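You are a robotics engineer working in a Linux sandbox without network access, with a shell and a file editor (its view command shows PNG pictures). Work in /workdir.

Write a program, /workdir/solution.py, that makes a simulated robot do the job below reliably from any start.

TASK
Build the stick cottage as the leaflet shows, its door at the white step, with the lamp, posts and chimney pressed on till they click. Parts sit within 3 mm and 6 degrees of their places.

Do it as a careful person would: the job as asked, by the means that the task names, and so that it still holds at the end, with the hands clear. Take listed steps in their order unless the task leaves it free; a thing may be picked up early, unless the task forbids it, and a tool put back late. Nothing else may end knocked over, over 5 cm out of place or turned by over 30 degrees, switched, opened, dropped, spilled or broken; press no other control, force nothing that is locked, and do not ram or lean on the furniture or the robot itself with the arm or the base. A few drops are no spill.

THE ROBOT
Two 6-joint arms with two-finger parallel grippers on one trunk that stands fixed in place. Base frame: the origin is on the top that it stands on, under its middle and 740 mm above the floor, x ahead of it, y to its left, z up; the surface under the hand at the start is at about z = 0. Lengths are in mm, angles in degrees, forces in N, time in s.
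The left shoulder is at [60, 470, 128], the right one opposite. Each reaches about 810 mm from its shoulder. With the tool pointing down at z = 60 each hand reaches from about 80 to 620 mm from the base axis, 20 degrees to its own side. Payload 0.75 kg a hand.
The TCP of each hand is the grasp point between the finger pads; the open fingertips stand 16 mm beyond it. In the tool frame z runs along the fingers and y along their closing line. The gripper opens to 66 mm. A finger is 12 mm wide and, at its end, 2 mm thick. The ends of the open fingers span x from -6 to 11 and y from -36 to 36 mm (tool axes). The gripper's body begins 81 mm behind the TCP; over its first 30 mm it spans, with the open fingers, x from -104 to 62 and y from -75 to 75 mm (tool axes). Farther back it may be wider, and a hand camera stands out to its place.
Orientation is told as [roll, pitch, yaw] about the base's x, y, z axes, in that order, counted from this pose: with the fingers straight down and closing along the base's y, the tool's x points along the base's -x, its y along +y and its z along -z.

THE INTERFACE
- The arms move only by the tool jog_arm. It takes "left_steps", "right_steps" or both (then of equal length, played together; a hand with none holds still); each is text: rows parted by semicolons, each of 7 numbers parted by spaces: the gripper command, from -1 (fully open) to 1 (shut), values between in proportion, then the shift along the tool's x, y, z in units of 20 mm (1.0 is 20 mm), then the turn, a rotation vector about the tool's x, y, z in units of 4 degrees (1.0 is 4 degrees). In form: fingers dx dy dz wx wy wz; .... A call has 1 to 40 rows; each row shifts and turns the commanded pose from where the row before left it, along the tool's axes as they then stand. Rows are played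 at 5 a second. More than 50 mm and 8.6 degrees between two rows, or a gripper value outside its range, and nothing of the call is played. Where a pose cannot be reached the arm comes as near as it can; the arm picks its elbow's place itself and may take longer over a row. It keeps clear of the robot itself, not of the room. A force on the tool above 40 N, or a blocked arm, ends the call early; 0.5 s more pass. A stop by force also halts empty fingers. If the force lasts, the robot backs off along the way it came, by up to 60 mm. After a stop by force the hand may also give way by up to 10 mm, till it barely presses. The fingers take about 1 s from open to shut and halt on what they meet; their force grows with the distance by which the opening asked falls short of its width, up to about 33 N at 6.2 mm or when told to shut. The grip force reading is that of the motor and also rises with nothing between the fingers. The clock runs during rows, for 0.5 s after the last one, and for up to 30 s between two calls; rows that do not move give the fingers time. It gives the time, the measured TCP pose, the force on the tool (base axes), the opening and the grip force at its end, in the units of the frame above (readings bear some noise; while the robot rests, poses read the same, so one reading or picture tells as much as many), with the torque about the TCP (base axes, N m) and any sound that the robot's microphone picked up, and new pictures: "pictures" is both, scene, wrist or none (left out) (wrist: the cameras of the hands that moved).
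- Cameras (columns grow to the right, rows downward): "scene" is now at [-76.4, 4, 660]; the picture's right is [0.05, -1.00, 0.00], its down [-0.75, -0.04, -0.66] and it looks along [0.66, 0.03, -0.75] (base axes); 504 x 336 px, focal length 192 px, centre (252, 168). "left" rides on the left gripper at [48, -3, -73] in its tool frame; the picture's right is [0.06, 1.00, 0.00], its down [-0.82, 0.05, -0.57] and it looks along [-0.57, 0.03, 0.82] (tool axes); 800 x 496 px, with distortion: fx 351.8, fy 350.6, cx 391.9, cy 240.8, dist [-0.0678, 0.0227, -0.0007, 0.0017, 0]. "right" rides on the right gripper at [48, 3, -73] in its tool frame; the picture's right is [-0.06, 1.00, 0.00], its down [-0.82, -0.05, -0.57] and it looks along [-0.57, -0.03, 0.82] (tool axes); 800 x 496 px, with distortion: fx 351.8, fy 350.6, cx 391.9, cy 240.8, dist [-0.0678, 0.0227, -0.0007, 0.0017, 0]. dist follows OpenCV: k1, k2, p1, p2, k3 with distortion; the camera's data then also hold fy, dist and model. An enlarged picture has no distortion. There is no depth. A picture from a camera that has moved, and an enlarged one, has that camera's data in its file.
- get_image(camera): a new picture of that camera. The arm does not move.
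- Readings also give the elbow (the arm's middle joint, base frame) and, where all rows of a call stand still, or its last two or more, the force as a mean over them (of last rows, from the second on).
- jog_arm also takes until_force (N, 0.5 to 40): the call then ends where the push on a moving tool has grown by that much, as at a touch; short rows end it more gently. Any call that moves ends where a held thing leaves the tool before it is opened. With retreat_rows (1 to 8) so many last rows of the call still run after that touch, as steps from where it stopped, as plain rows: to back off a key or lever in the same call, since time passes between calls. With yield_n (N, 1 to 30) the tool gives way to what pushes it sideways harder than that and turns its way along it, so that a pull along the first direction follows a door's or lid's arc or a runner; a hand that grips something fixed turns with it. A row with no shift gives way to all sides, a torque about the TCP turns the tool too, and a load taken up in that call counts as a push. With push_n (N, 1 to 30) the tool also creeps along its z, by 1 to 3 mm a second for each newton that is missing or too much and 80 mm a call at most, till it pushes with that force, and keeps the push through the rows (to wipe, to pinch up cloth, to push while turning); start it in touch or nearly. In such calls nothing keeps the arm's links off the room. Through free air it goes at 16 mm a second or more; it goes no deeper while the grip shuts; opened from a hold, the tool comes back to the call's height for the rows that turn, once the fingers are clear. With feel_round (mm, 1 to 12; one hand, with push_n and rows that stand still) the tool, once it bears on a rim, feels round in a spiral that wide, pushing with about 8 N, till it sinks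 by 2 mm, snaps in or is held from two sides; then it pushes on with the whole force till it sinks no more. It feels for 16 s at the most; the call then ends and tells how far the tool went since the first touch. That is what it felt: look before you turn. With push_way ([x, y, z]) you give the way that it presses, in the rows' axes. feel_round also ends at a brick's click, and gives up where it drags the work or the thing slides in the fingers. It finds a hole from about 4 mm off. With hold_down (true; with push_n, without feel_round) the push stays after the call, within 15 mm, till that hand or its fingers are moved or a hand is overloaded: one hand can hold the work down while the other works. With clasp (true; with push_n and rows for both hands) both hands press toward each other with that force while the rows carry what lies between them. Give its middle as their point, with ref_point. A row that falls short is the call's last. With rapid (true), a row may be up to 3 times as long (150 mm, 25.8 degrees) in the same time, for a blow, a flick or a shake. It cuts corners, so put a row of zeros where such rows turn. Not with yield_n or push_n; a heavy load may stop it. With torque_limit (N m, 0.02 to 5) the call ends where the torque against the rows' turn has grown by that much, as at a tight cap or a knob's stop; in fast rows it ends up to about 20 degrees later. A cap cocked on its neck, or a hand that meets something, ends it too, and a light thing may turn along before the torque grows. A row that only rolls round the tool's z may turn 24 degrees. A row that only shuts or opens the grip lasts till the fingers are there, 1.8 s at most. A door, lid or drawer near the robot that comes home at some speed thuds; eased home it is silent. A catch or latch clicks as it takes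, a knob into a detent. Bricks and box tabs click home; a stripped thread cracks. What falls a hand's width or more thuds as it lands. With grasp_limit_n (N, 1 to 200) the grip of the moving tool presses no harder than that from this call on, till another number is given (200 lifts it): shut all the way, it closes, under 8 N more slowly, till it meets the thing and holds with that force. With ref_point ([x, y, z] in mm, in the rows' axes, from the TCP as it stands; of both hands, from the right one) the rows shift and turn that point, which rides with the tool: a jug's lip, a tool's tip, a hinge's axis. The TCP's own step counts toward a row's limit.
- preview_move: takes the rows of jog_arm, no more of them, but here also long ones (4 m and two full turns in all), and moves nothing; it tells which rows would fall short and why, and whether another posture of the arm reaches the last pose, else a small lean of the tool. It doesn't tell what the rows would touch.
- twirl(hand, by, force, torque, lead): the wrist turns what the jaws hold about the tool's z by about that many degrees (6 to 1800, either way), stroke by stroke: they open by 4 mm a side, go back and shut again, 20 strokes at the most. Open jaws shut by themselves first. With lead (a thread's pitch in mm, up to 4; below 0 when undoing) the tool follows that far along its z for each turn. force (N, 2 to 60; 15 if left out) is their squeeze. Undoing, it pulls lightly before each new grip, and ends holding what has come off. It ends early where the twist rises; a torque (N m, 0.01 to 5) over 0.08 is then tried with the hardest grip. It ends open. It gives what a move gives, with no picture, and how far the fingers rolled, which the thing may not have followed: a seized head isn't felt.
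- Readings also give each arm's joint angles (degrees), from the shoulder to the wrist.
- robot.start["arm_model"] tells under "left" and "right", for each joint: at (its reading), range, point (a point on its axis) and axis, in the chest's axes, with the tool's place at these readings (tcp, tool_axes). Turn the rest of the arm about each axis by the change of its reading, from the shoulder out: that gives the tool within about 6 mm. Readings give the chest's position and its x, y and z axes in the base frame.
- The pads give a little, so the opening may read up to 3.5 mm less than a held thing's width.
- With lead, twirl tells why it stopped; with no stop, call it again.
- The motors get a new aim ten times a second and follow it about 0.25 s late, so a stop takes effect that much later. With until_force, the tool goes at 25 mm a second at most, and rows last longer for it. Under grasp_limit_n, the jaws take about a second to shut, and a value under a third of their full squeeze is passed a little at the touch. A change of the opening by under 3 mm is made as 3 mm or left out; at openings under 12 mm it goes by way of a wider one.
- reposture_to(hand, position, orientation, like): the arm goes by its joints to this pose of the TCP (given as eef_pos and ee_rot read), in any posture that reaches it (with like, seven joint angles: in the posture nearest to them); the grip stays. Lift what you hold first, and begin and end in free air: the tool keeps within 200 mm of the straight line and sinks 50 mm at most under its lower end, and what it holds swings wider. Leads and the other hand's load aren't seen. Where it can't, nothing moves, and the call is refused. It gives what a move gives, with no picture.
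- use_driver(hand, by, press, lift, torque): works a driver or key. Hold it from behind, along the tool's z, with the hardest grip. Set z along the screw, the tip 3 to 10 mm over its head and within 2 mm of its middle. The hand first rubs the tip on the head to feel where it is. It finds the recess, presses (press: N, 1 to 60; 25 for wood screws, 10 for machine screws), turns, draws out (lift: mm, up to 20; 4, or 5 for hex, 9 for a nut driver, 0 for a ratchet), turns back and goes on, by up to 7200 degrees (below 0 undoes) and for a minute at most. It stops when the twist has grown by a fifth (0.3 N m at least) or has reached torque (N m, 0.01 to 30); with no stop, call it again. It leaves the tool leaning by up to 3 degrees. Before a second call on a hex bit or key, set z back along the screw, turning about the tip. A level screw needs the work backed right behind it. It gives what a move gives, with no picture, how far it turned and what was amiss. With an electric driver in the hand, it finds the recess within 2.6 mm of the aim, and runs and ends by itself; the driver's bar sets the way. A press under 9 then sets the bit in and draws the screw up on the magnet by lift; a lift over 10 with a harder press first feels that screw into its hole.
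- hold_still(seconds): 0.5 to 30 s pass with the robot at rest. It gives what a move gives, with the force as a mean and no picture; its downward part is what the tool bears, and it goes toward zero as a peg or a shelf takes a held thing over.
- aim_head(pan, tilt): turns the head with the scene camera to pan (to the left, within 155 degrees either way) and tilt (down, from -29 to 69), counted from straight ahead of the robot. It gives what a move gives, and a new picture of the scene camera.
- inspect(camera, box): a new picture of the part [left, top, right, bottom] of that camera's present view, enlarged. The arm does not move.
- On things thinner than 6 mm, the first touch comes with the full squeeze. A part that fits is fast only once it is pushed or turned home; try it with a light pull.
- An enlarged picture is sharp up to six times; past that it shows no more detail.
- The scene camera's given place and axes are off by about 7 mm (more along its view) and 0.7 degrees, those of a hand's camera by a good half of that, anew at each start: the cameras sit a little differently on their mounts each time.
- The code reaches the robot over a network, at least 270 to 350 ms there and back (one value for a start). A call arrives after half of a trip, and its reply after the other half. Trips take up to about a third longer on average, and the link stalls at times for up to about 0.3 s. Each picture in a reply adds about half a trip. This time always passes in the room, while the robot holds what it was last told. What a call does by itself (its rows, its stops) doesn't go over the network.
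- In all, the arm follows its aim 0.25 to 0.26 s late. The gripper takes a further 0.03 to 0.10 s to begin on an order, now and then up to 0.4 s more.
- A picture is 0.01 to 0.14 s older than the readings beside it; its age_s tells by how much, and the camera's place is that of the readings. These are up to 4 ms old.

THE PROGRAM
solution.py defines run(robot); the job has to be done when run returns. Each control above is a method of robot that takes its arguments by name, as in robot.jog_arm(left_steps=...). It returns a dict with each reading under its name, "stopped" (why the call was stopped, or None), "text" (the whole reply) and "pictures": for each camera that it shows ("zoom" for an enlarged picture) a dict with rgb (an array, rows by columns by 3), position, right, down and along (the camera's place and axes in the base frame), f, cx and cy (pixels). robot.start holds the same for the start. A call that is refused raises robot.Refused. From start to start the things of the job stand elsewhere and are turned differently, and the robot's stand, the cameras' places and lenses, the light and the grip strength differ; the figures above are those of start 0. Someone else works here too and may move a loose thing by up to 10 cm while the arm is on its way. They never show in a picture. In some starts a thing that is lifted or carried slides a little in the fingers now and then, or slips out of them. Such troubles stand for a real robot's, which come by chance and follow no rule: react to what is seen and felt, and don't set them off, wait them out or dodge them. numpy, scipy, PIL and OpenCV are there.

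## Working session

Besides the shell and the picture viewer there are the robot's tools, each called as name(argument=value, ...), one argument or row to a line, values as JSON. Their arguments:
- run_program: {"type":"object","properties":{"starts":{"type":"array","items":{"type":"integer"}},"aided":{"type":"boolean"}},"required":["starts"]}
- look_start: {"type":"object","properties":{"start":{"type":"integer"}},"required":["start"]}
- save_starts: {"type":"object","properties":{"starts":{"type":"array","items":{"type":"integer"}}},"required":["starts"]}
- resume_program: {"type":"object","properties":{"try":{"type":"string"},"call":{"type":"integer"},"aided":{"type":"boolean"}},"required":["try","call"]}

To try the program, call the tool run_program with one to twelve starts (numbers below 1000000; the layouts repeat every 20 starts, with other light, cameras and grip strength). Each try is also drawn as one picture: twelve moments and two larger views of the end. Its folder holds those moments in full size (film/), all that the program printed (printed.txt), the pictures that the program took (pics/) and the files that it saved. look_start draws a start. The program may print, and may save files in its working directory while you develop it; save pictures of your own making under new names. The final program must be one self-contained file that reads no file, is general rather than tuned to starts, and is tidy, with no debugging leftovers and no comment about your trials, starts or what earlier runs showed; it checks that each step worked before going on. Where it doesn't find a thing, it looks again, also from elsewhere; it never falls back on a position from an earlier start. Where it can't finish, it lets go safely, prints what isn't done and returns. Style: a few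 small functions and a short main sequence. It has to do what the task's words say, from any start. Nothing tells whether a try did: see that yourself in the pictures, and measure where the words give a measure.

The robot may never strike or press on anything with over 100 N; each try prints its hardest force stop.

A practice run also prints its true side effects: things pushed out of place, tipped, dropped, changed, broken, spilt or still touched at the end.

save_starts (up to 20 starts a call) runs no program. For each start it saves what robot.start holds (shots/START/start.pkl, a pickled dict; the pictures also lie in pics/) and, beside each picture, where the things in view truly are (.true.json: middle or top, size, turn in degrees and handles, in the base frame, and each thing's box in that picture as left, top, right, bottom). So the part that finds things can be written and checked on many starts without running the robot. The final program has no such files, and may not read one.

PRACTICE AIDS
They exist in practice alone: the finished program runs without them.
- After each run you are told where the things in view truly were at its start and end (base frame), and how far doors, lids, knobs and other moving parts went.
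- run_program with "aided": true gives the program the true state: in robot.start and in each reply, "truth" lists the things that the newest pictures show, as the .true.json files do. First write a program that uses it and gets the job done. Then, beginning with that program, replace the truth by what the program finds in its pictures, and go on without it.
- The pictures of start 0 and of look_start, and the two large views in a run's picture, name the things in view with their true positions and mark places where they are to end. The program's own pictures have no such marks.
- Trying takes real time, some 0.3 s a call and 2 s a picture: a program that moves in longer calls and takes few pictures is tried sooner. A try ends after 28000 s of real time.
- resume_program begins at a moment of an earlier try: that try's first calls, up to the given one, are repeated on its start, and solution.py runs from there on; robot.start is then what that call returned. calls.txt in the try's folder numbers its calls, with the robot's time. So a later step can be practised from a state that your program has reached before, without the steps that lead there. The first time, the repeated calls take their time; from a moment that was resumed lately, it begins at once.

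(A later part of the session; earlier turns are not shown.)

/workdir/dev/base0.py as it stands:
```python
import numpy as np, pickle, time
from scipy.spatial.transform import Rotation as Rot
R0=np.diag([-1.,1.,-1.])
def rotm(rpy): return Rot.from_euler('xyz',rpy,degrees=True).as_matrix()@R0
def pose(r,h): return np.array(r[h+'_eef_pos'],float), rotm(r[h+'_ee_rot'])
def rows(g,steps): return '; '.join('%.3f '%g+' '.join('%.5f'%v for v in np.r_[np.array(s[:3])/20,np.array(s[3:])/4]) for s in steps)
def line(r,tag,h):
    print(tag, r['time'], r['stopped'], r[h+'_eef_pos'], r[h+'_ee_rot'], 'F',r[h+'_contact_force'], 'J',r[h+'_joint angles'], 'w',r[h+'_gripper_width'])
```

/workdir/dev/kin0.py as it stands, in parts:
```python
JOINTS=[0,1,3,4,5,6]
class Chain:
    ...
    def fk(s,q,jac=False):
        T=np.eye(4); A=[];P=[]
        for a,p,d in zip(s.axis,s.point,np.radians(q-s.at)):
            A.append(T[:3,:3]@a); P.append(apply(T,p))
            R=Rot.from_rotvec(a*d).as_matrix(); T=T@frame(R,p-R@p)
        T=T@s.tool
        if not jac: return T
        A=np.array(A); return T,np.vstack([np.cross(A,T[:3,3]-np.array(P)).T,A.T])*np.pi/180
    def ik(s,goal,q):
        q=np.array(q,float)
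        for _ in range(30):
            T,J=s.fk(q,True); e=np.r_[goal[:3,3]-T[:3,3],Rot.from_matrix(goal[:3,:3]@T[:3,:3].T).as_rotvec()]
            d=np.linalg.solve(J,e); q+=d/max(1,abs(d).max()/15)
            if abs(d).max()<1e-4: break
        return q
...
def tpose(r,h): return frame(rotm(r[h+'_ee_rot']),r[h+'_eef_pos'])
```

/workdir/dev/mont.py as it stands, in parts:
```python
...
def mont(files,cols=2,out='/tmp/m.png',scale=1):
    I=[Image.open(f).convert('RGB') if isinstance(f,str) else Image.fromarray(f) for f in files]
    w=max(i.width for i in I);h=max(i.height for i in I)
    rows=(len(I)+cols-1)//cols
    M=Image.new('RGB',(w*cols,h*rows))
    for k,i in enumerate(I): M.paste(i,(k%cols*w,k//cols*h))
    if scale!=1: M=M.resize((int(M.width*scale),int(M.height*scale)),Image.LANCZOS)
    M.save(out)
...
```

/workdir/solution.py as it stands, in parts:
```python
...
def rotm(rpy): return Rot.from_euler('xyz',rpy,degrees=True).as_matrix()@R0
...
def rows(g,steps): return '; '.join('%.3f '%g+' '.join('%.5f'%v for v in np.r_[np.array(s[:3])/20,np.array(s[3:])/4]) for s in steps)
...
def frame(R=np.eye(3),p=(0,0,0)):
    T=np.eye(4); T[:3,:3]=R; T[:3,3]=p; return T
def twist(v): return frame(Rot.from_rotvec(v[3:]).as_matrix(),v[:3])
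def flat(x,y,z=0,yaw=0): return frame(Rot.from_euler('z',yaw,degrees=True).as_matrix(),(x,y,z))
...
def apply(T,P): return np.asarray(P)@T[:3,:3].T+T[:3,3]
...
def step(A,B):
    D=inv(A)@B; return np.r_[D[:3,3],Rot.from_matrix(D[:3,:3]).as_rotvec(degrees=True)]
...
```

run_program(
  starts=[0,1,5],
  aided=true,
)

```text
start 0: the program ran to its end; ended at 168 s after 158 calls; force stops 0; side effects: none; picture: runs/006_start0/film.png
truly, at the start (base frame, mm): cottage plot middle [367.0, -6.0, 29.0], turned -89.0 degrees; plain wall middle [422.0, 300.0, 54.0], turned 1.0 degrees; window wall middle [306.0, 238.0, 54.0], turned 1.0 degrees; window wall middle [435.0, -320.0, 54.0], turned 1.0 degrees; door wall middle [318.0, -322.0, 54.0], turned 1.0 degrees; cottage roof middle [416.0, -200.0, 50.0], turned -89.0 degrees; battery puck lamp middle [280.0, -158.0, 32.0], turned -89.0 degrees; grooved post middle [319.0, 118.0, 59.0], turned -89.0 degrees; grooved post middle [409.0, 120.0, 59.0], turned -89.0 degrees; grooved post middle [318.0, 173.0, 59.0], turned -89.0 degrees; grooved post middle [408.0, 175.0, 59.0], turned -89.0 degrees; chimney stack middle [282.0, -243.0, 34.0], turned -89.0 degrees; blue craft board middle [367.0, -6.0, 16.0], turned -89.0 degrees; stick cottage leaflet middle [647.0, -46.0, 133.0], turned -90.0 degrees
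truly, at the end (base frame, mm): cottage plot middle [367.0, -6.0, 29.0], turned -89.0 degrees; plain wall middle [422.0, 300.0, 54.0], turned 1.0 degrees; window wall middle [306.0, 238.0, 54.0], turned 1.0 degrees; window wall middle [435.0, -320.0, 54.0], turned 1.0 degrees; door wall middle [318.0, -322.0, 54.0], turned 1.0 degrees; cottage roof middle [416.0, -200.0, 50.0], turned -89.0 degrees; battery puck lamp middle [280.0, -158.0, 32.0], turned -89.0 degrees; grooved post middle [319.0, 118.0, 59.0], turned -89.0 degrees; grooved post middle [409.0, 120.0, 59.0], turned -89.0 degrees; grooved post middle [318.0, 173.0, 59.0], turned -89.0 degrees; grooved post middle [408.0, 175.0, 59.0], turned -89.0 degrees; chimney stack middle [282.0, -243.0, 34.0], turned -89.0 degrees; blue craft board middle [367.0, -6.0, 16.0], turned -89.0 degrees; stick cottage leaflet middle [647.0, -46.0, 133.0], turned -90.0 degrees

start 1: the program ran to its end; ended at 172 s after 158 calls; force stops 0; side effects: none; picture: runs/006_start1/film.png
truly, at the start (base frame, mm): cottage plot middle [315.0, 52.0, 29.0], turned -90.0 degrees; plain wall middle [376.0, 357.0, 54.0], turned 0.0 degrees; window wall middle [259.0, 297.0, 54.0], turned 0.0 degrees; window wall middle [379.0, -263.0, 54.0], turned 0.0 degrees; door wall middle [262.0, -263.0, 54.0], turned 0.0 degrees; cottage roof middle [361.0, -143.0, 50.0], turned -90.0 degrees; battery puck lamp middle [226.0, -99.0, 32.0], turned -90.0 degrees; grooved post middle [269.0, 177.0, 59.0], turned -90.0 degrees; grooved post middle [359.0, 177.0, 59.0], turned -90.0 degrees; grooved post middle [269.0, 232.0, 59.0], turned -90.0 degrees; grooved post middle [359.0, 232.0, 59.0], turned -90.0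 degrees; chimney stack middle [226.0, -184.0, 34.0], turned -90.0 degrees; blue craft board middle [315.0, 52.0, 16.0], turned -90.0 degrees; stick cottage leaflet middle [587.0, -18.0, 133.0], turned -90.0 degrees
truly, at the end (base frame, mm): cottage plot middle [315.0, 52.0, 29.0], turned -90.0 degrees; plain wall middle [376.0, 357.0, 54.0], turned 0.0 degrees; window wall middle [259.0, 297.0, 54.0], turned 0.0 degrees; window wall middle [379.0, -263.0, 54.0], turned 0.0 degrees; door wall middle [262.0, -263.0, 54.0], turned 0.0 degrees; cottage roof middle [361.0, -143.0, 50.0], turned -90.0 degrees; battery puck lamp middle [226.0, -99.0, 32.0], turned -90.0 degrees; grooved post middle [269.0, 177.0, 59.0], turned -90.0 degrees; grooved post middle [359.0, 177.0, 59.0], turned -90.0 degrees; grooved post middle [269.0, 232.0, 59.0], turned -90.0 degrees; grooved post middle [359.0, 232.0, 59.0], turned -90.0 degrees; chimney stack middle [226.0, -184.0, 34.0], turned -90.0 degrees; blue craft board middle [315.0, 52.0, 16.0], turned -90.0 degrees; stick cottage leaflet middle [587.0, -18.0, 133.0], turned -90.0 degrees

start 5: the program ran to its end; ended at 169 s after 158 calls; force stops 0; side effects: none; picture: runs/006_start5/film.png
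truly, at the start (base frame, mm): cottage plot middle [264.0, -20.0, 29.0], turned -90.0 degrees; plain wall middle [326.0, 285.0, 54.0], turned 0.0 degrees; window wall middle [209.0, 225.0, 54.0], turned 0.0 degrees; window wall middle [326.0, -335.0, 54.0], turned 0.0 degrees; door wall middle [209.0, -335.0, 54.0], turned 0.0 degrees; cottage roof middle [309.0, -215.0, 50.0], turned -90.0 degrees; battery puck lamp middle [174.0, -170.0, 32.0], turned -90.0 degrees; grooved post middle [219.0, 105.0, 59.0], turned -90.0 degrees; grooved post middle [309.0, 105.0, 59.0], turned -90.0 degrees; grooved post middle [219.0, 160.0, 59.0], turned -90.0 degrees; grooved post middle [309.0, 160.0, 59.0], turned -90.0 degrees; chimney stack middle [174.0, -255.0, 34.0], turned -90.0 degrees; blue craft board middle [264.0, -20.0, 16.0], turned -90.0 degrees; stick cottage leaflet middle [546.0, -7.0, 133.0], turned -91.0 degrees
truly, at the end (base frame, mm): cottage plot middle [264.0, -20.0, 29.0], turned -90.0 degrees; plain wall middle [326.0, 285.0, 54.0], turned 0.0 degrees; window wall middle [209.0, 225.0, 54.0], turned 0.0 degrees; window wall middle [326.0, -335.0, 54.0], turned 0.0 degrees; door wall middle [209.0, -335.0, 54.0], turned 0.0 degrees; cottage roof middle [309.0, -215.0, 50.0], turned -90.0 degrees; battery puck lamp middle [174.0, -170.0, 32.0], turned -90.0 degrees; grooved post middle [219.0, 105.0, 59.0], turned -90.0 degrees; grooved post middle [309.0, 105.0, 59.0], turned -90.0 degrees; grooved post middle [219.0, 160.0, 59.0], turned -90.0 degrees; grooved post middle [309.0, 160.0, 59.0], turned -90.0 degrees; chimney stack middle [174.0, -255.0, 34.0], turned -90.0 degrees; blue craft board middle [264.0, -20.0, 16.0], turned -90.0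 degrees; stick cottage leaflet middle [546.0, -7.0, 133.0], turned -91.0 degrees
```

```bash
cd /workdir; python3 -c "import matplotlib" ; cat dev/base0.py dev/vis0.py dev/kin0.py > dev/lib0.py; cat > dev/plot.py <<'E'
import numpy as np, cv2
COL=[(220,0,0),(0,140,0),(0,0,230),(200,120,0),(160,0,160),(0,150,150)]
def panel(series,title='',w=520,h=220,xy=False,ylim=None):
    I=np.full((h,w,3),255,np.uint8)
    S=[(np.array(s[0]),np.array(s[1])) if xy else (np.arange(len(s)),np.array(s)) for s in series]
    x0=min(s[0].min() for s in S);x1=max(s[0].max() for s in S);y0=min(s[1].min() for s in S);y1=max(s[1].max() for s in S)
    if ylim: y0,y1=ylim
    f=lambda x,y:(int(45+(x-x0)/(x1-x0+1e-9)*(w-55)),int(h-18-(y-y0)/(y1-y0+1e-9)*(h-36)))
    for y in np.linspace(y0,y1,5):
        cv2.line(I,f(x0,y),f(x1,y),(220,220,220)); cv2.putText(I,'%.2f'%y,(0,f(x0,y)[1]+4),0,.38,(0,0,0))
    for x in np.linspace(x0,x1,5): cv2.putText(I,'%.1f'%x,(f(x,y0)[0]-20,h-3),0,.38,(0,0,0))
    for s,c in zip(S,COL*5):
        P=[f(*p) for p in zip(*s)]
        for p in P: cv2.circle(I,p,2,c,-1)
        if xy!='dots': cv2.polylines(I,[np.array(P)],False,c,1,cv2.LINE_AA)
    cv2.putText(I,title,(50,12),0,.45,(0,0,0)); return I
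E
cat > /tmp/t5.py <<'E'
from lib0 import *; from plot import *; from mont import mont
np.set_printoptions(precision=2,suppress=True,linewidth=200)
P=[]
L={s:pickle.load(open(f'runs/006_start{s}/log.pkl','rb')) for s in (0,1,5)}
for j in range(6):
  for s,h,part in ((0,'left',0),(1,'right',0),(5,'right',1)):
    log,st=L[s]; log=log[77*part:77*part+77]
    qc=np.array([e['q'][h] for e in log]); q=np.array([e['r'][h+'_joint angles'] for e in log])[:,JOINTS]
    P.append(panel([qc[:,j]-qc[0,j],q[:,j]-qc[0,j],qc[:,j]-q[:,j]],f'start {s} {h} joint {j} q={qc[0,j]:.0f}',h=240))
mont(P,3,'/tmp/a.png')
E
./py /tmp/t5.py
```

```text
Traceback (most recent call last):
  File "<string>", line 1, in <module>
    import matplotlib
ModuleNotFoundError: No module named 'matplotlib'
```

View /tmp/a.png

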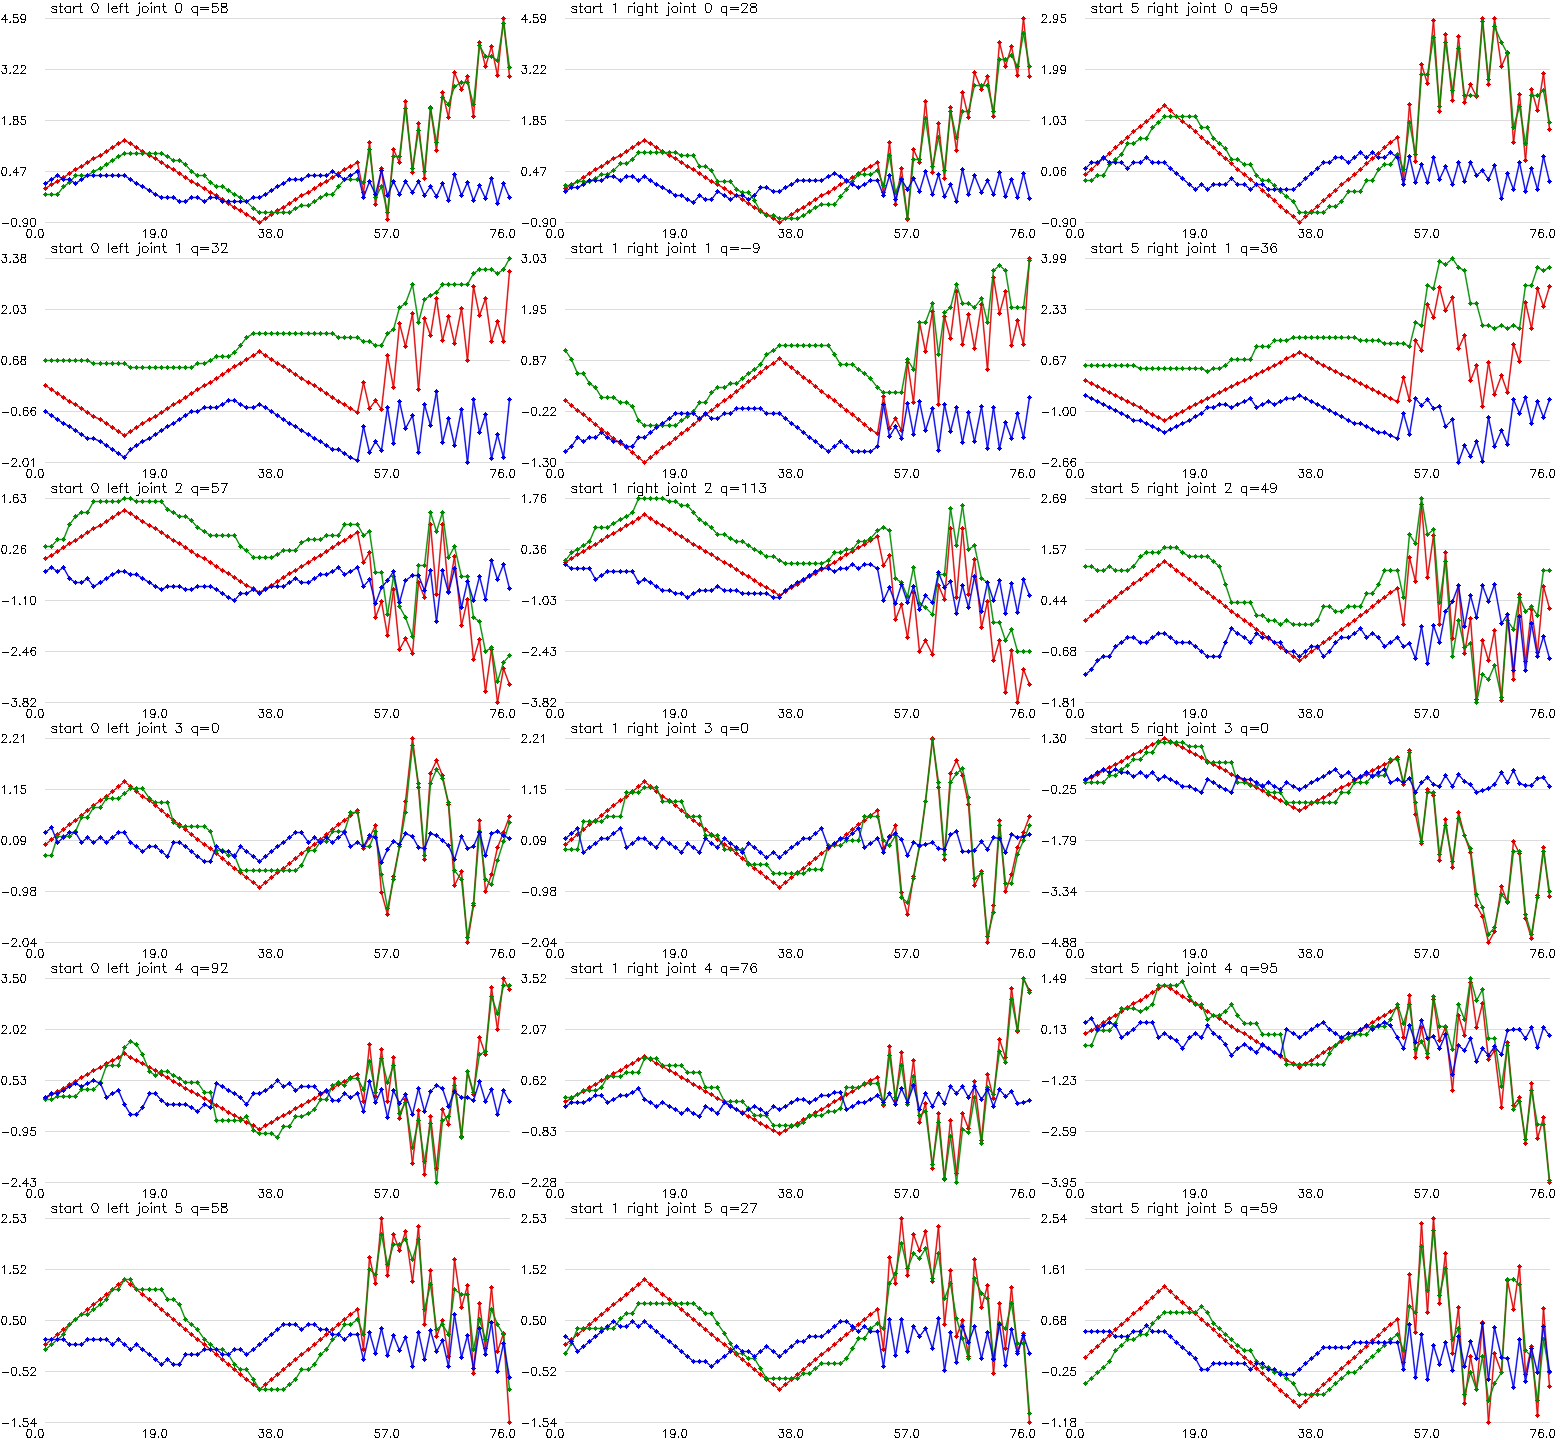

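```bash
cd /workdir; cat > /tmp/t5.py <<'E'
from lib0 import *; from plot import *; from mont import mont
np.set_printoptions(precision=2,suppress=True,linewidth=200)
P=[[] for j in range(7)]
L={s:pickle.load(open(f'runs/006_start{s}/log.pkl','rb')) for s in (0,1,5)}
for s,h,part in ((0,'left',0),(1,'right',0),(5,'right',1)):
    log,st=L[s]; log=log[77*part:77*part+77]; C=Chain(st,h)
    qc=np.array([e['q'][h] for e in log]); q=np.array([e['r'][h+'_joint angles'] for e in log])[:,JOINTS]
    qi=np.array([C.ik(tpose(e['r'],h),x) for e,x in zip(log,q)])
    print('ik-read',(qi-q).mean(0),(qi-q).std(0))
    tau=np.array([C.fk(x,True)[1].T@np.r_[np.array(e['r'][h+'_contact_force'])/1000,e['r'][h+'_torque']]*180/np.pi for e,x in zip(log,q)])
    E=qc-qi; res=[]
    for j in range(6):
        k=np.polyfit(np.diff(tau[:,j]),np.diff(E[:,j]),1)[0]; print(s,h,j,'deg/Nm',k,'tau range',tau[:,j].min(),tau[:,j].max())
        P[j].append(panel([E[:,j],k*tau[:,j],E[:,j]-k*tau[:,j]],f'start {s} {h} joint {j}',h=200)); res.append(E[:,j]-k*tau[:,j])
    res=np.array(res).T; res-=res.mean(0); X=np.array([C.fk(x,True)[1]@d for x,d in zip(q,res)])
    P[6].append(panel(list(X[:,:3].T),'cart',h=200))
mont(sum(P,[]),3,'/tmp/a.png')
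E
./py /tmp/t5.py
```

```text
ik-read [-0.02  0.03 -0.02  0.    0.   -0.03] [0.04 0.04 0.07 0.04 0.06 0.04]
0 left 0 deg/Nm -0.24931944839384543 tau range -0.6682329133219297 0.9801228712255551
0 left 1 deg/Nm 0.2708496470741943 tau range -1.3560391470370952 1.5690831351976409
0 left 2 deg/Nm -0.09498839228328283 tau range -3.1170736431520747 3.433049217397131
0 left 3 deg/Nm -0.1196479637752759 tau range -0.34005781464876167 0.38261787922880486
0 left 4 deg/Nm -0.136152232038812 tau range -2.66346182191308 2.4285610090450165
0 left 5 deg/Nm -3.0400591343077354 tau range -0.12058586965637848 0.12092569766683728
ik-read [ 0.02  0.04 -0.02 -0.01 -0.01  0.02] [0.04 0.05 0.04 0.04 0.04 0.05]
1 right 0 deg/Nm -0.7099693836014624 tau range -0.4983127313756917 0.4673595460933829
1 right 1 deg/Nm 0.4880402521964404 tau range -0.3740068260879946 0.8635325282221482
1 right 2 deg/Nm -0.20172686683164986 tau range -2.360090170530184 2.4263774225285824
1 right 3 deg/Nm -0.2300583668430589 tau range -0.41930236229894496 0.4484473096767932
1 right 4 deg/Nm -0.18828462907055107 tau range -1.410914365888219 1.3935041855799977
1 right 5 deg/Nm -3.0293336612061577 tau range -0.14117413723647282 0.16038072201339965
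ik-read [-0.01  0.01 -0.01  0.   -0.   -0.  ] [0.03 0.05 0.08 0.04 0.06 0.05]
5 right 0 deg/Nm -0.15684018109199396 tau range -0.7462347005709259 0.6408504398456162
5 right 1 deg/Nm 0.2273323976509658 tau range -1.4245168795075063 1.6885072440144855
5 right 2 deg/Nm -0.12469822840681696 tau range -3.3833006175465794 3.345033738105617
5 right 3 deg/Nm -0.22496392526194017 tau range -0.3653270586516362 0.33048978094589243
5 right 4 deg/Nm -0.11312869339108222 tau range -3.0077140168152443 2.5593569711081896
5 right 5 deg/Nm -3.68472955081068 tau range -0.14205352447010003 0.11743385046138817
```

View /tmp/a.png

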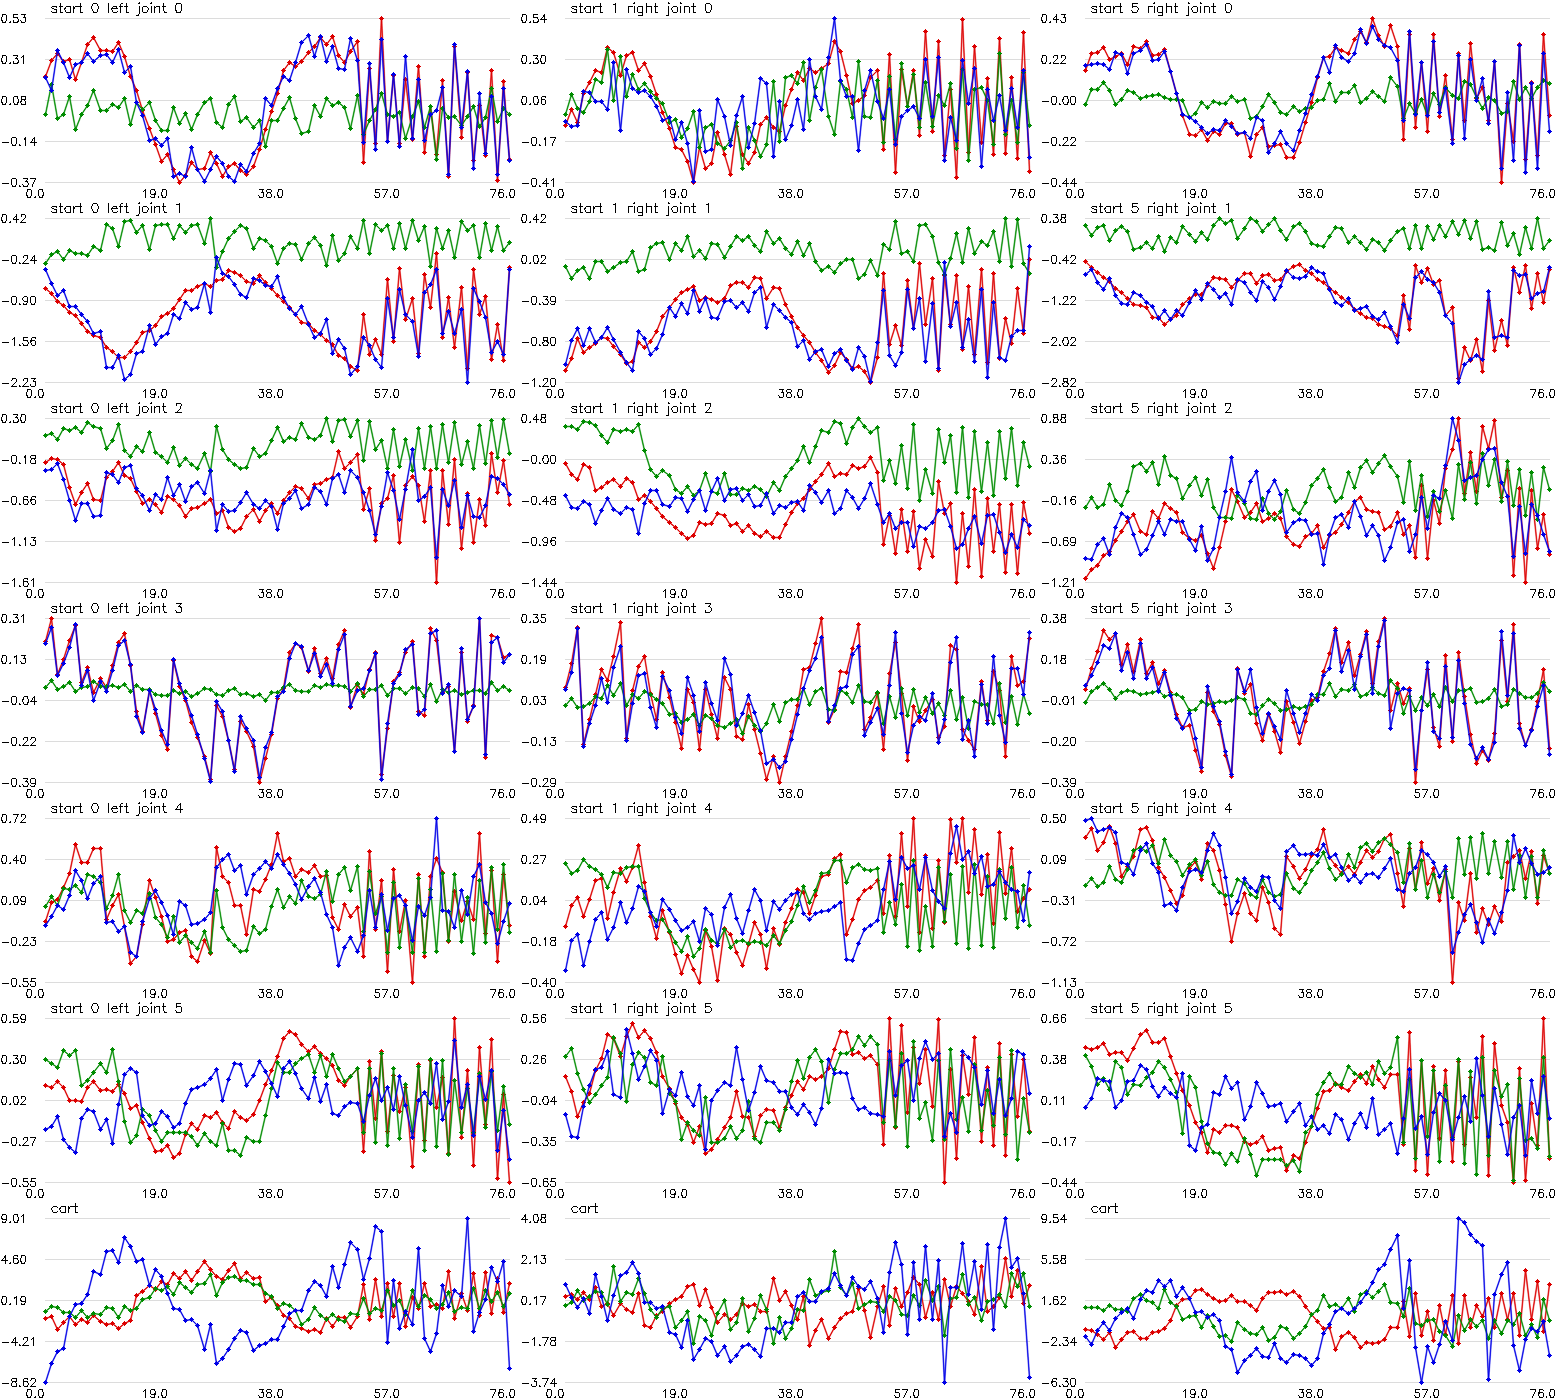

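```bash
cd /workdir; cat > dev/exp_servo.py <<'E'
class Arm:
    def __init__(s,robot,h):
        s.robot,s.h=robot,h; s.C=Chain(robot.start,h); s.take(robot.start); s.aim=s.q.copy(); s.side=np.zeros(6)
    def take(s,r):
        s.r=r; s.T=tpose(r,s.h); s.q=s.C.ik(s.T,np.array(r[s.h+'_joint angles'])[JOINTS])
    def band(s):
        rad=np.linalg.norm(s.T[:2,3]-s.C.point[1,:2]); return np.array([.3,.0013*rad,.33,.15,.2,.33])
    def play(s,path,hold=1):
        b=s.band(); aim=s.aim.copy(); q=s.q.copy(); side=s.side.copy(); steps=[]; ref=q.copy()
        for w in path:
            new=np.where(abs(w-ref)>.06,np.sign(w-ref),side); ref=np.where(abs(w-ref)>.06,w,ref)
            a=aim+(w-q)+b*(new-side); steps.append(step(s.C.fk(aim),s.C.fk(a))); aim,q,side=a,w,new
        q0=s.q.copy(); s.take(s.robot.jog_arm(**{s.h+'_steps':rows(-1,steps+[np.zeros(6)]*hold)}))
        s.side=side; s.aim=aim
    def goto(s,G,n=None):
        d=step(s.T,G); n=n or int(max(1,np.linalg.norm(d[:3])/25,np.linalg.norm(d[3:])/6)+.99); q=s.q; path=[]
        for t in np.arange(1,n+1)/n:
            q=s.C.ik(s.T@twist(np.r_[d[:3]*t,np.radians(d[3:])*t]),q); path.append(q)
        s.play(path)
def run(robot):
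    np.set_printoptions(precision=2,suppress=True,linewidth=200)
    rng=np.random.default_rng(1)
    robot.reposture_to(hand='right',position=[250,-400,260],orientation=[0,0,0])
    A=Arm(robot,'left'); tip=np.array([0,0,70.]); out=[]
    for k in range(18):
        mode=k%3
        G=frame(rotm([0,0,0]),[rng.uniform(200,380),rng.uniform(30,120),150]); goal=apply(G,tip)
        A.goto(flat(0,rng.uniform(20,80),30)@G); H=flat(0,0,4)@G; A.goto(H); errs=[]
        for it in range(10):
            T,J=A.C.fk(A.q,True); p=apply(T,tip); J=J.copy(); J[:3]+=np.cross(J[3:].T,p-T[:3,3]).T
            way=J[:3,1]/J[2,1] if mode==2 else np.array([0,0,1.])
            e=goal+way*np.clip(p[2]-goal[2],0,10)-p; e[2]=goal[2]+4-p[2]; er=Rot.from_matrix(G[:3,:3]@T[:3,:3].T).as_rotvec()
            errs.append(round(float(np.hypot(*e[:2])),1))
            if np.hypot(*e[:2])<.5 and abs(e[2])<2 and np.degrees(abs(er)).max()<.8: break
            if mode==0 or abs(e[2])>2 or np.degrees(abs(er)).max()>.8 or np.hypot(*e[:2])>3: d=np.linalg.solve(J,np.r_[e,er])
            else:
                W=np.array([1,1,0,30,30,30.]); f=[0,3,4,5]; d=np.zeros(6); M=J[:,f]*W[:,None]
                d[f]=np.linalg.solve(M.T@M+np.diag([1,.1,.1,.01]),M.T@(W*np.r_[e,er]))
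            A.play([A.q+d])
        p=apply(A.T,tip); dz=goal[2]-p[2]
        if mode==2: d=np.zeros(6); d[1]=dz/J[2,1]; A.play([A.q+d/2,A.q+d])
        else: A.goto(flat(0,0,dz)@A.T,2)
        print(mode,errs,'land',apply(A.T,tip)-goal)
E
cat dev/lib0.py dev/exp_servo.py > solution.py
```

```text
(no output)
```

run_program(
  starts=[5],
  aided=true,
)

```text
start 5: the program ran to its end; ended at 225 s after 161 calls; force stops 0; side effects: none; picture: runs/007_start5/film.png
truly, at the start (base frame, mm): cottage plot middle [264.0, -20.0, 29.0], turned -90.0 degrees; plain wall middle [326.0, 285.0, 54.0], turned 0.0 degrees; window wall middle [209.0, 225.0, 54.0], turned 0.0 degrees; window wall middle [326.0, -335.0, 54.0], turned 0.0 degrees; door wall middle [209.0, -335.0, 54.0], turned 0.0 degrees; cottage roof middle [309.0, -215.0, 50.0], turned -90.0 degrees; battery puck lamp middle [174.0, -170.0, 32.0], turned -90.0 degrees; grooved post middle [219.0, 105.0, 59.0], turned -90.0 degrees; grooved post middle [309.0, 105.0, 59.0], turned -90.0 degrees; grooved post middle [219.0, 160.0, 59.0], turned -90.0 degrees; grooved post middle [309.0, 160.0, 59.0], turned -90.0 degrees; chimney stack middle [174.0, -255.0, 34.0], turned -90.0 degrees; blue craft board middle [264.0, -20.0, 16.0], turned -90.0 degrees; stick cottage leaflet middle [546.0, -7.0, 133.0], turned -91.0 degrees
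truly, at the end (base frame, mm): cottage plot middle [264.0, -20.0, 29.0], turned -90.0 degrees; plain wall middle [326.0, 285.0, 54.0], turned 0.0 degrees; window wall middle [209.0, 225.0, 54.0], turned 0.0 degrees; window wall middle [326.0, -335.0, 54.0], turned 0.0 degrees; door wall middle [209.0, -335.0, 54.0], turned 0.0 degrees; cottage roof middle [309.0, -215.0, 50.0], turned -90.0 degrees; battery puck lamp middle [174.0, -170.0, 32.0], turned -90.0 degrees; grooved post middle [219.0, 105.0, 59.0], turned -90.0 degrees; grooved post middle [309.0, 105.0, 59.0], turned -90.0 degrees; grooved post middle [219.0, 160.0, 59.0], turned -90.0 degrees; grooved post middle [309.0, 160.0, 59.0], turned -90.0 degrees; chimney stack middle [174.0, -255.0, 34.0], turned -90.0 degrees; blue craft board middle [264.0, -20.0, 16.0], turned -90.0 degrees; stick cottage leaflet middle [546.0, -7.0, 133.0], turned -91.0 degrees
0 [2.1, 1.3, 3.1, 1.7, 2.6, 2.5, 1.1, 0.8, 1.2, 0.7] land [ 1.09 -0.64  1.4 ]
1 [1.8, 0.9, 1.3, 0.8, 0.5, 0.5] land [ 0.18 -0.27 -3.9 ]
2 [4.4, 1.8, 2.4, 1.6, 1.4, 2.3, 1.4, 1.6, 2.7, 1.9] land [1.67 1.07 0.6 ]
0 [0.4] land [-1.06 -0.67  1.3 ]
1 [1.7, 0.6, 0.7, 2.0, 2.6, 2.5, 0.7, 2.4, 2.0, 2.0] land [-0.67 -0.46  0.5 ]
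2 [2.1, 0.2] land [0.11 0.   2.2 ]
0 [2.9, 0.8, 1.1, 1.6, 0.9, 2.3, 2.5, 1.2, 2.3, 0.5] land [ 0.8  -0.55 -0.8 ]
1 [2.3, 2.2, 1.6, 1.7, 1.6, 1.0, 0.8, 1.8, 1.4, 0.8] land [-0.12  1.64 -0.6 ]
2 [1.2, 1.2, 1.2, 1.3, 1.8, 0.6, 0.3] land [-0.88  0.38  1.1 ]
0 [1.9, 1.9, 1.2, 1.9, 1.8, 1.3, 1.3, 0.7, 1.7, 3.0] land [ 1.37 -1.55  0.6 ]
1 [1.1, 2.1, 1.3, 0.8, 0.5] land [ 0.79 -0.95 -0.4 ]
2 [4.6, 1.4, 1.3, 2.1, 1.0, 1.4, 4.0, 2.6, 0.6, 2.9] land [-3.3   1.46  0.82]
0 [2.5, 0.8, 2.9, 1.3, 0.3] land [ 0.36 -0.5  -0.9 ]
1 [2.6, 1.9, 1.1, 0.9, 0.1] land [ 0.68 -1.65  0.6 ]
2 [1.8, 3.2, 1.7, 0.8, 0.4, 0.7, 0.4] land [ 0.17 -0.24  3.1 ]
0 [3.6, 1.1, 1.0, 0.2] land [-0.52 -0.96 -0.1 ]
1 [1.0, 0.2] land [ 1.34 -0.37 -0.4 ]
2 [1.0, 0.8, 0.5] land [ 0.4  -1.06  0.8 ]
```

```bash
cd /workdir; sed '/^def run/,$d' dev/exp_servo.py > dev/arm0.py; cat dev/lib0.py dev/arm0.py > solution.py; cat >> solution.py <<'E'
def run(robot):
    np.set_printoptions(precision=2,suppress=True,linewidth=200)
    rng=np.random.default_rng(1)
    robot.reposture_to(hand='right',position=[250,-400,260],orientation=[0,0,0])
    A=Arm(robot,'left'); tip=np.array([0,0,70.])
    A.goto(frame(rotm([0,0,0]),[300,70,150])); base=A.aim.copy(); q0=A.q.copy(); p0=apply(A.T,tip)
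    J=A.C.fk(base,True)[1]; print(q0)
    up=np.linalg.solve(J,[0,0,1,0,0,0.]); print('up',up)
    def raw(path):
        st=[]
        for a in path: st.append(step(A.C.fk(A.aim),A.C.fk(a))); A.aim=a
        A.take(robot.jog_arm(left_steps=rows(-1,st)))
    b=np.array([.3,.65,.33,.15,.2,.33]); sg=np.array([1,-1,1,1,1,1.])
    pats={
     'zero':[0*b]*2,
     'fast':[3*sg]*3+[0*b]*3,
     'slow':[1.5*sg]*3+[1.5*sg*t for t in np.linspace(1,0,12)]+[0*b]*2,
     'ease':[2*sg]*3+[2*sg*t*t for t in np.linspace(1,0,12)]+[0*b]*2,
     'deg1':[sg*b*4*t*(-1)**i for i,t in enumerate(np.linspace(1,0,20))],
     'deg2':[sg*b*3*t*(-1)**(i//2) for i,t in enumerate(np.linspace(1,0,30))],
     'vert':[up*20]*3+[up*20*t for t in np.linspace(1,0,10)]+[0*b]*2}
    for name,pat in pats.items():
      for jit in (0,1):
        Q=[];P=[]
        for k in range(8):
            o=rng.normal(0,.2,6)*jit
            raw([base+o+d for d in pat]); Q.append(A.q-base-o); P.append(apply(A.T,tip)-apply(A.C.fk(base+o),tip))
        print(name,jit,'mean',np.mean(Q,0),'sd',np.std(Q,0),'tip sd',np.std(P,0))
E
```

```text
(no output)
```

run_program(
  starts=[5],
  aided=true,
)

```text
start 5: the program ran to its end; ended at 440 s after 114 calls; force stops 0; side effects: none; picture: runs/008_start5/film.png
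truly, at the start (base frame, mm): cottage plot middle [264.0, -20.0, 29.0], turned -90.0 degrees; plain wall middle [326.0, 285.0, 54.0], turned 0.0 degrees; window wall middle [209.0, 225.0, 54.0], turned 0.0 degrees; window wall middle [326.0, -335.0, 54.0], turned 0.0 degrees; door wall middle [209.0, -335.0, 54.0], turned 0.0 degrees; cottage roof middle [309.0, -215.0, 50.0], turned -90.0 degrees; battery puck lamp middle [174.0, -170.0, 32.0], turned -90.0 degrees; grooved post middle [219.0, 105.0, 59.0], turned -90.0 degrees; grooved post middle [309.0, 105.0, 59.0], turned -90.0 degrees; grooved post middle [219.0, 160.0, 59.0], turned -90.0 degrees; grooved post middle [309.0, 160.0, 59.0], turned -90.0 degrees; chimney stack middle [174.0, -255.0, 34.0], turned -90.0 degrees; blue craft board middle [264.0, -20.0, 16.0], turned -90.0 degrees; stick cottage leaflet middle [546.0, -7.0, 133.0], turned -91.0 degrees
truly, at the end (base frame, mm): cottage plot middle [264.0, -20.0, 29.0], turned -90.0 degrees; plain wall middle [326.0, 285.0, 54.0], turned 0.0 degrees; window wall middle [209.0, 225.0, 54.0], turned 0.0 degrees; window wall middle [326.0, -335.0, 54.0], turned 0.0 degrees; door wall middle [209.0, -335.0, 54.0], turned 0.0 degrees; cottage roof middle [309.0, -215.0, 50.0], turned -90.0 degrees; battery puck lamp middle [174.0, -170.0, 32.0], turned -90.0 degrees; grooved post middle [219.0, 105.0, 59.0], turned -90.0 degrees; grooved post middle [309.0, 105.0, 59.0], turned -90.0 degrees; grooved post middle [219.0, 160.0, 59.0], turned -90.0 degrees; grooved post middle [309.0, 160.0, 59.0], turned -90.0 degrees; chimney stack middle [174.0, -255.0, 34.0], turned -90.0 degrees; blue craft board middle [264.0, -20.0, 16.0], turned -90.0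 degrees; stick cottage leaflet middle [546.0, -7.0, 133.0], turned -91.0 degrees
[59.24 22.63 73.84 -0.11 83.81 58.91]
up [ 0.   -0.02 -0.16 -0.    0.18  0.  ]
zero 0 mean [-0.06  0.8  -0.27 -0.14  0.03 -0.1 ] sd [0.01 0.07 0.07 0.   0.01 0.05] tip sd [0.21 0.21 0.19]
zero 1 mean [-0.08  0.54  0.14 -0.16 -0.15  0.03] sd [0.13 0.14 0.18 0.1  0.19 0.16] tip sd [1.13 0.86 0.77]
fast 0 mean [ 0.1  -0.72  0.73 -0.04 -0.13  0.28] sd [0.16 0.22 0.38 0.13 0.16 0.2 ] tip sd [1.   0.98 0.69]
fast 1 mean [ 0.07 -0.72  0.66 -0.06  0.02  0.28] sd [0.13 0.16 0.3  0.14 0.22 0.21] tip sd [1.31 0.7  1.02]
slow 0 mean [ 0.41 -0.74  0.8  -0.09 -0.17  0.47] sd [0.05 0.04 0.13 0.13 0.15 0.12] tip sd [0.91 0.57 0.59]
slow 1 mean [ 0.62 -0.85  1.1  -0.3  -0.48  0.96] sd [0.12 0.12 0.2  0.17 0.19 0.17] tip sd [0.67 0.43 0.35]
ease 0 mean [ 0.68 -0.95  1.15 -0.41 -0.52  1.06] sd [0.06 0.1  0.14 0.12 0.12 0.08] tip sd [0.54 0.46 0.32]
ease 1 mean [ 0.61 -1.04  1.08 -0.38 -0.32  0.9 ] sd [0.08 0.09 0.13 0.13 0.12 0.12] tip sd [0.71 0.51 0.63]
deg1 0 mean [ 0.26 -0.66  1.09 -0.57 -0.48  0.39] sd [0.11 0.15 0.26 0.07 0.16 0.2 ] tip sd [0.7  0.95 0.6 ]
deg1 1 mean [ 0.17 -0.93  1.28 -0.51 -0.48  0.27] sd [0.06 0.13 0.18 0.03 0.13 0.11] tip sd [0.42 0.47 0.87]
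deg2 0 mean [ 0.44 -0.35  0.52 -0.5  -0.25  0.76] sd [0.12 0.41 0.49 0.05 0.29 0.31] tip sd [0.39 1.56 0.98]
deg2 1 mean [ 0.83  0.66 -0.83 -0.59  0.25  1.61] sd [0.09 0.31 0.38 0.08 0.18 0.16] tip sd [0.58 1.1  0.65]
vert 0 mean [ 0.95  1.04 -1.93 -0.49  0.89  1.56] sd [0.02 0.12 0.17 0.03 0.15 0.05] tip sd [0.27 0.31 1.77]
vert 1 mean [ 1.04  0.71 -1.91 -0.57  0.92  1.81] sd [0.06 0.19 0.11 0.15 0.08 0.14] tip sd [0.27 0.5  1.84]
```

```bash
cd /workdir; cat dev/lib0.py > solution.py; cat >> solution.py <<'E'
class Arm:
    def __init__(s,robot,h):
        s.robot,s.h=robot,h; s.C=Chain(robot.start,h); s.take(robot.start); s.aim=s.q.copy(); s.side=np.zeros(6); s.k=1; s.sub=1
    def take(s,r):
        s.r=r; s.T=tpose(r,s.h); s.q=s.C.ik(s.T,np.array(r[s.h+'_joint angles'])[JOINTS])
    def band(s):
        rad=np.linalg.norm(s.T[:2,3]-s.C.point[1,:2]); return np.array([.3,.0013*rad,.33,.15,.2,.33])*s.k
    def plan(s,path,hold=1,sub=1):
        b=s.band(); aim=s.aim.copy(); q=s.q.copy(); side=s.side.copy(); steps=[]; ref=q.copy()
        for w in path:
            new=np.where(abs(w-ref)>.1,np.sign(w-ref),side); ref=np.where(abs(w-ref)>.1,w,ref)
            a=aim+(w-q)+b*(new-side)
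            L=np.linspace(aim,a,sub+1); steps+=[step(s.C.fk(x),s.C.fk(y)) for x,y in zip(L,L[1:])]; aim,q,side=a,w,new
        s.side=side; s.aim=aim; return steps+[np.zeros(6)]*hold
    def line(s,G,n):
        d=step(s.T,G); q=s.q; path=[]
        for t in np.arange(1,n+1)/n:
            q=s.C.ik(s.T@twist(np.r_[d[:3]*t,np.radians(d[3:])*t]),q); path.append(q)
        return path
def run(robot):
    np.set_printoptions(precision=2,suppress=True,linewidth=200)
    rng=np.random.default_rng(1)
    AA=[Arm(robot,'left'),Arm(robot,'right')]; tip=np.array([0,0,70.]); res={}
    def both(f):
        r=robot.jog_arm(**{A.h+'_steps':rows(-1,f(A)) for A in AA})
        for A in AA: A.take(r)
    modes=[(0,1,1),(0,4,1),(.5,1,1),(.5,4,1),(1,4,1),(.5,4,.7),(1,4,.6)]
    for k in range(5*len(modes)):
        m=modes[k%len(modes)]
        for A,sg in zip(AA,(1,-1)):
            A.k=m[0]; A.G=frame(rotm([0,0,0]),[rng.uniform(380,420),sg*rng.uniform(150,200),150]); A.errs=[]
        both(lambda A:A.plan(A.line(flat(-20,0,20)@A.G,8))); both(lambda A:A.plan(A.line(A.G,4)))
        def f(A):
            T=A.T; p=apply(T,tip); e=apply(A.G,tip)-p; A.errs.append(e)
            return A.plan([A.q+m[2]*(A.C.ik(A.G,A.q)-A.q)],sub=m[1])
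        for it in range(6): both(f)
        for A in AA: A.p=apply(A.T,tip)
        both(lambda A:A.plan(A.line(flat(0,0,-6)@A.T,6)))
        for A in AA: res.setdefault(m,[]).append(A.errs+[apply(A.T,tip)-A.p+[0,0,6]])
    for m,E in res.items():
        E=np.array(E); print(m,'lat',np.sqrt((E[:,:,:2]**2).sum(2).mean(0)),'z',np.sqrt((E[:,:,2]**2).mean(0)))
E
```

```text
(no output)
```

run_program(
  starts=[5],
  aided=true,
)

```text
start 5: the program ran to its end; ended at 589 s after 315 calls; force stops 0; side effects: none; picture: runs/009_start5/film.png
truly, at the start (base frame, mm): cottage plot middle [264.0, -20.0, 29.0], turned -90.0 degrees; plain wall middle [326.0, 285.0, 54.0], turned 0.0 degrees; window wall middle [209.0, 225.0, 54.0], turned 0.0 degrees; window wall middle [326.0, -335.0, 54.0], turned 0.0 degrees; door wall middle [209.0, -335.0, 54.0], turned 0.0 degrees; cottage roof middle [309.0, -215.0, 50.0], turned -90.0 degrees; battery puck lamp middle [174.0, -170.0, 32.0], turned -90.0 degrees; grooved post middle [219.0, 105.0, 59.0], turned -90.0 degrees; grooved post middle [309.0, 105.0, 59.0], turned -90.0 degrees; grooved post middle [219.0, 160.0, 59.0], turned -90.0 degrees; grooved post middle [309.0, 160.0, 59.0], turned -90.0 degrees; chimney stack middle [174.0, -255.0, 34.0], turned -90.0 degrees; blue craft board middle [264.0, -20.0, 16.0], turned -90.0 degrees; stick cottage leaflet middle [546.0, -7.0, 133.0], turned -91.0 degrees
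truly, at the end (base frame, mm): cottage plot middle [264.0, -20.0, 29.0], turned -90.0 degrees; plain wall middle [326.0, 285.0, 54.0], turned 0.0 degrees; window wall middle [209.0, 225.0, 54.0], turned 0.0 degrees; window wall middle [326.0, -335.0, 54.0], turned 0.0 degrees; door wall middle [209.0, -335.0, 54.0], turned 0.0 degrees; cottage roof middle [309.0, -215.0, 50.0], turned -90.0 degrees; battery puck lamp middle [174.0, -170.0, 32.0], turned -90.0 degrees; grooved post middle [219.0, 105.0, 59.0], turned -90.0 degrees; grooved post middle [309.0, 105.0, 59.0], turned -90.0 degrees; grooved post middle [219.0, 160.0, 59.0], turned -90.0 degrees; grooved post middle [309.0, 160.0, 59.0], turned -90.0 degrees; chimney stack middle [174.0, -255.0, 34.0], turned -90.0 degrees; stick cottage leaflet middle [546.0, -7.0, 133.0], turned -91.0 degrees; blue craft board middle [264.0, -20.0, 16.0], turned -90.0 degrees
(0, 1, 1) lat [4.18 2.95 1.52 1.48 1.85 1.68 2.41] z [7.62 2.14 0.67 1.82 2.38 2.54 4.1 ]
(0, 4, 1) lat [5.44 2.12 1.42 1.2  1.8  1.86 1.52] z [6.61 1.58 0.69 1.24 1.73 1.78 2.58]
(0.5, 1, 1) lat [2.77 1.76 1.6  1.71 1.28 1.42 2.56] z [3.93 1.25 1.02 1.35 1.11 1.09 3.03]
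(0.5, 4, 1) lat [2.27 1.93 1.72 1.78 1.2  1.64 2.24] z [4.18 1.09 1.16 1.45 1.28 0.98 3.39]
(1, 4, 1) lat [1.37 1.37 2.06 2.14 1.64 1.78 1.85] z [1.1  0.66 0.92 1.33 1.68 0.48 1.26]
(0.5, 4, 0.7) lat [2.46 1.65 1.49 1.27 1.46 1.73 1.94] z [4.26 2.08 1.44 0.97 1.12 0.95 2.83]
(1, 4, 0.6) lat [1.78 1.81 1.55 1.74 1.89 1.56 1.95] z [1.03 0.75 0.54 0.92 1.95 1.01 1.42]
```

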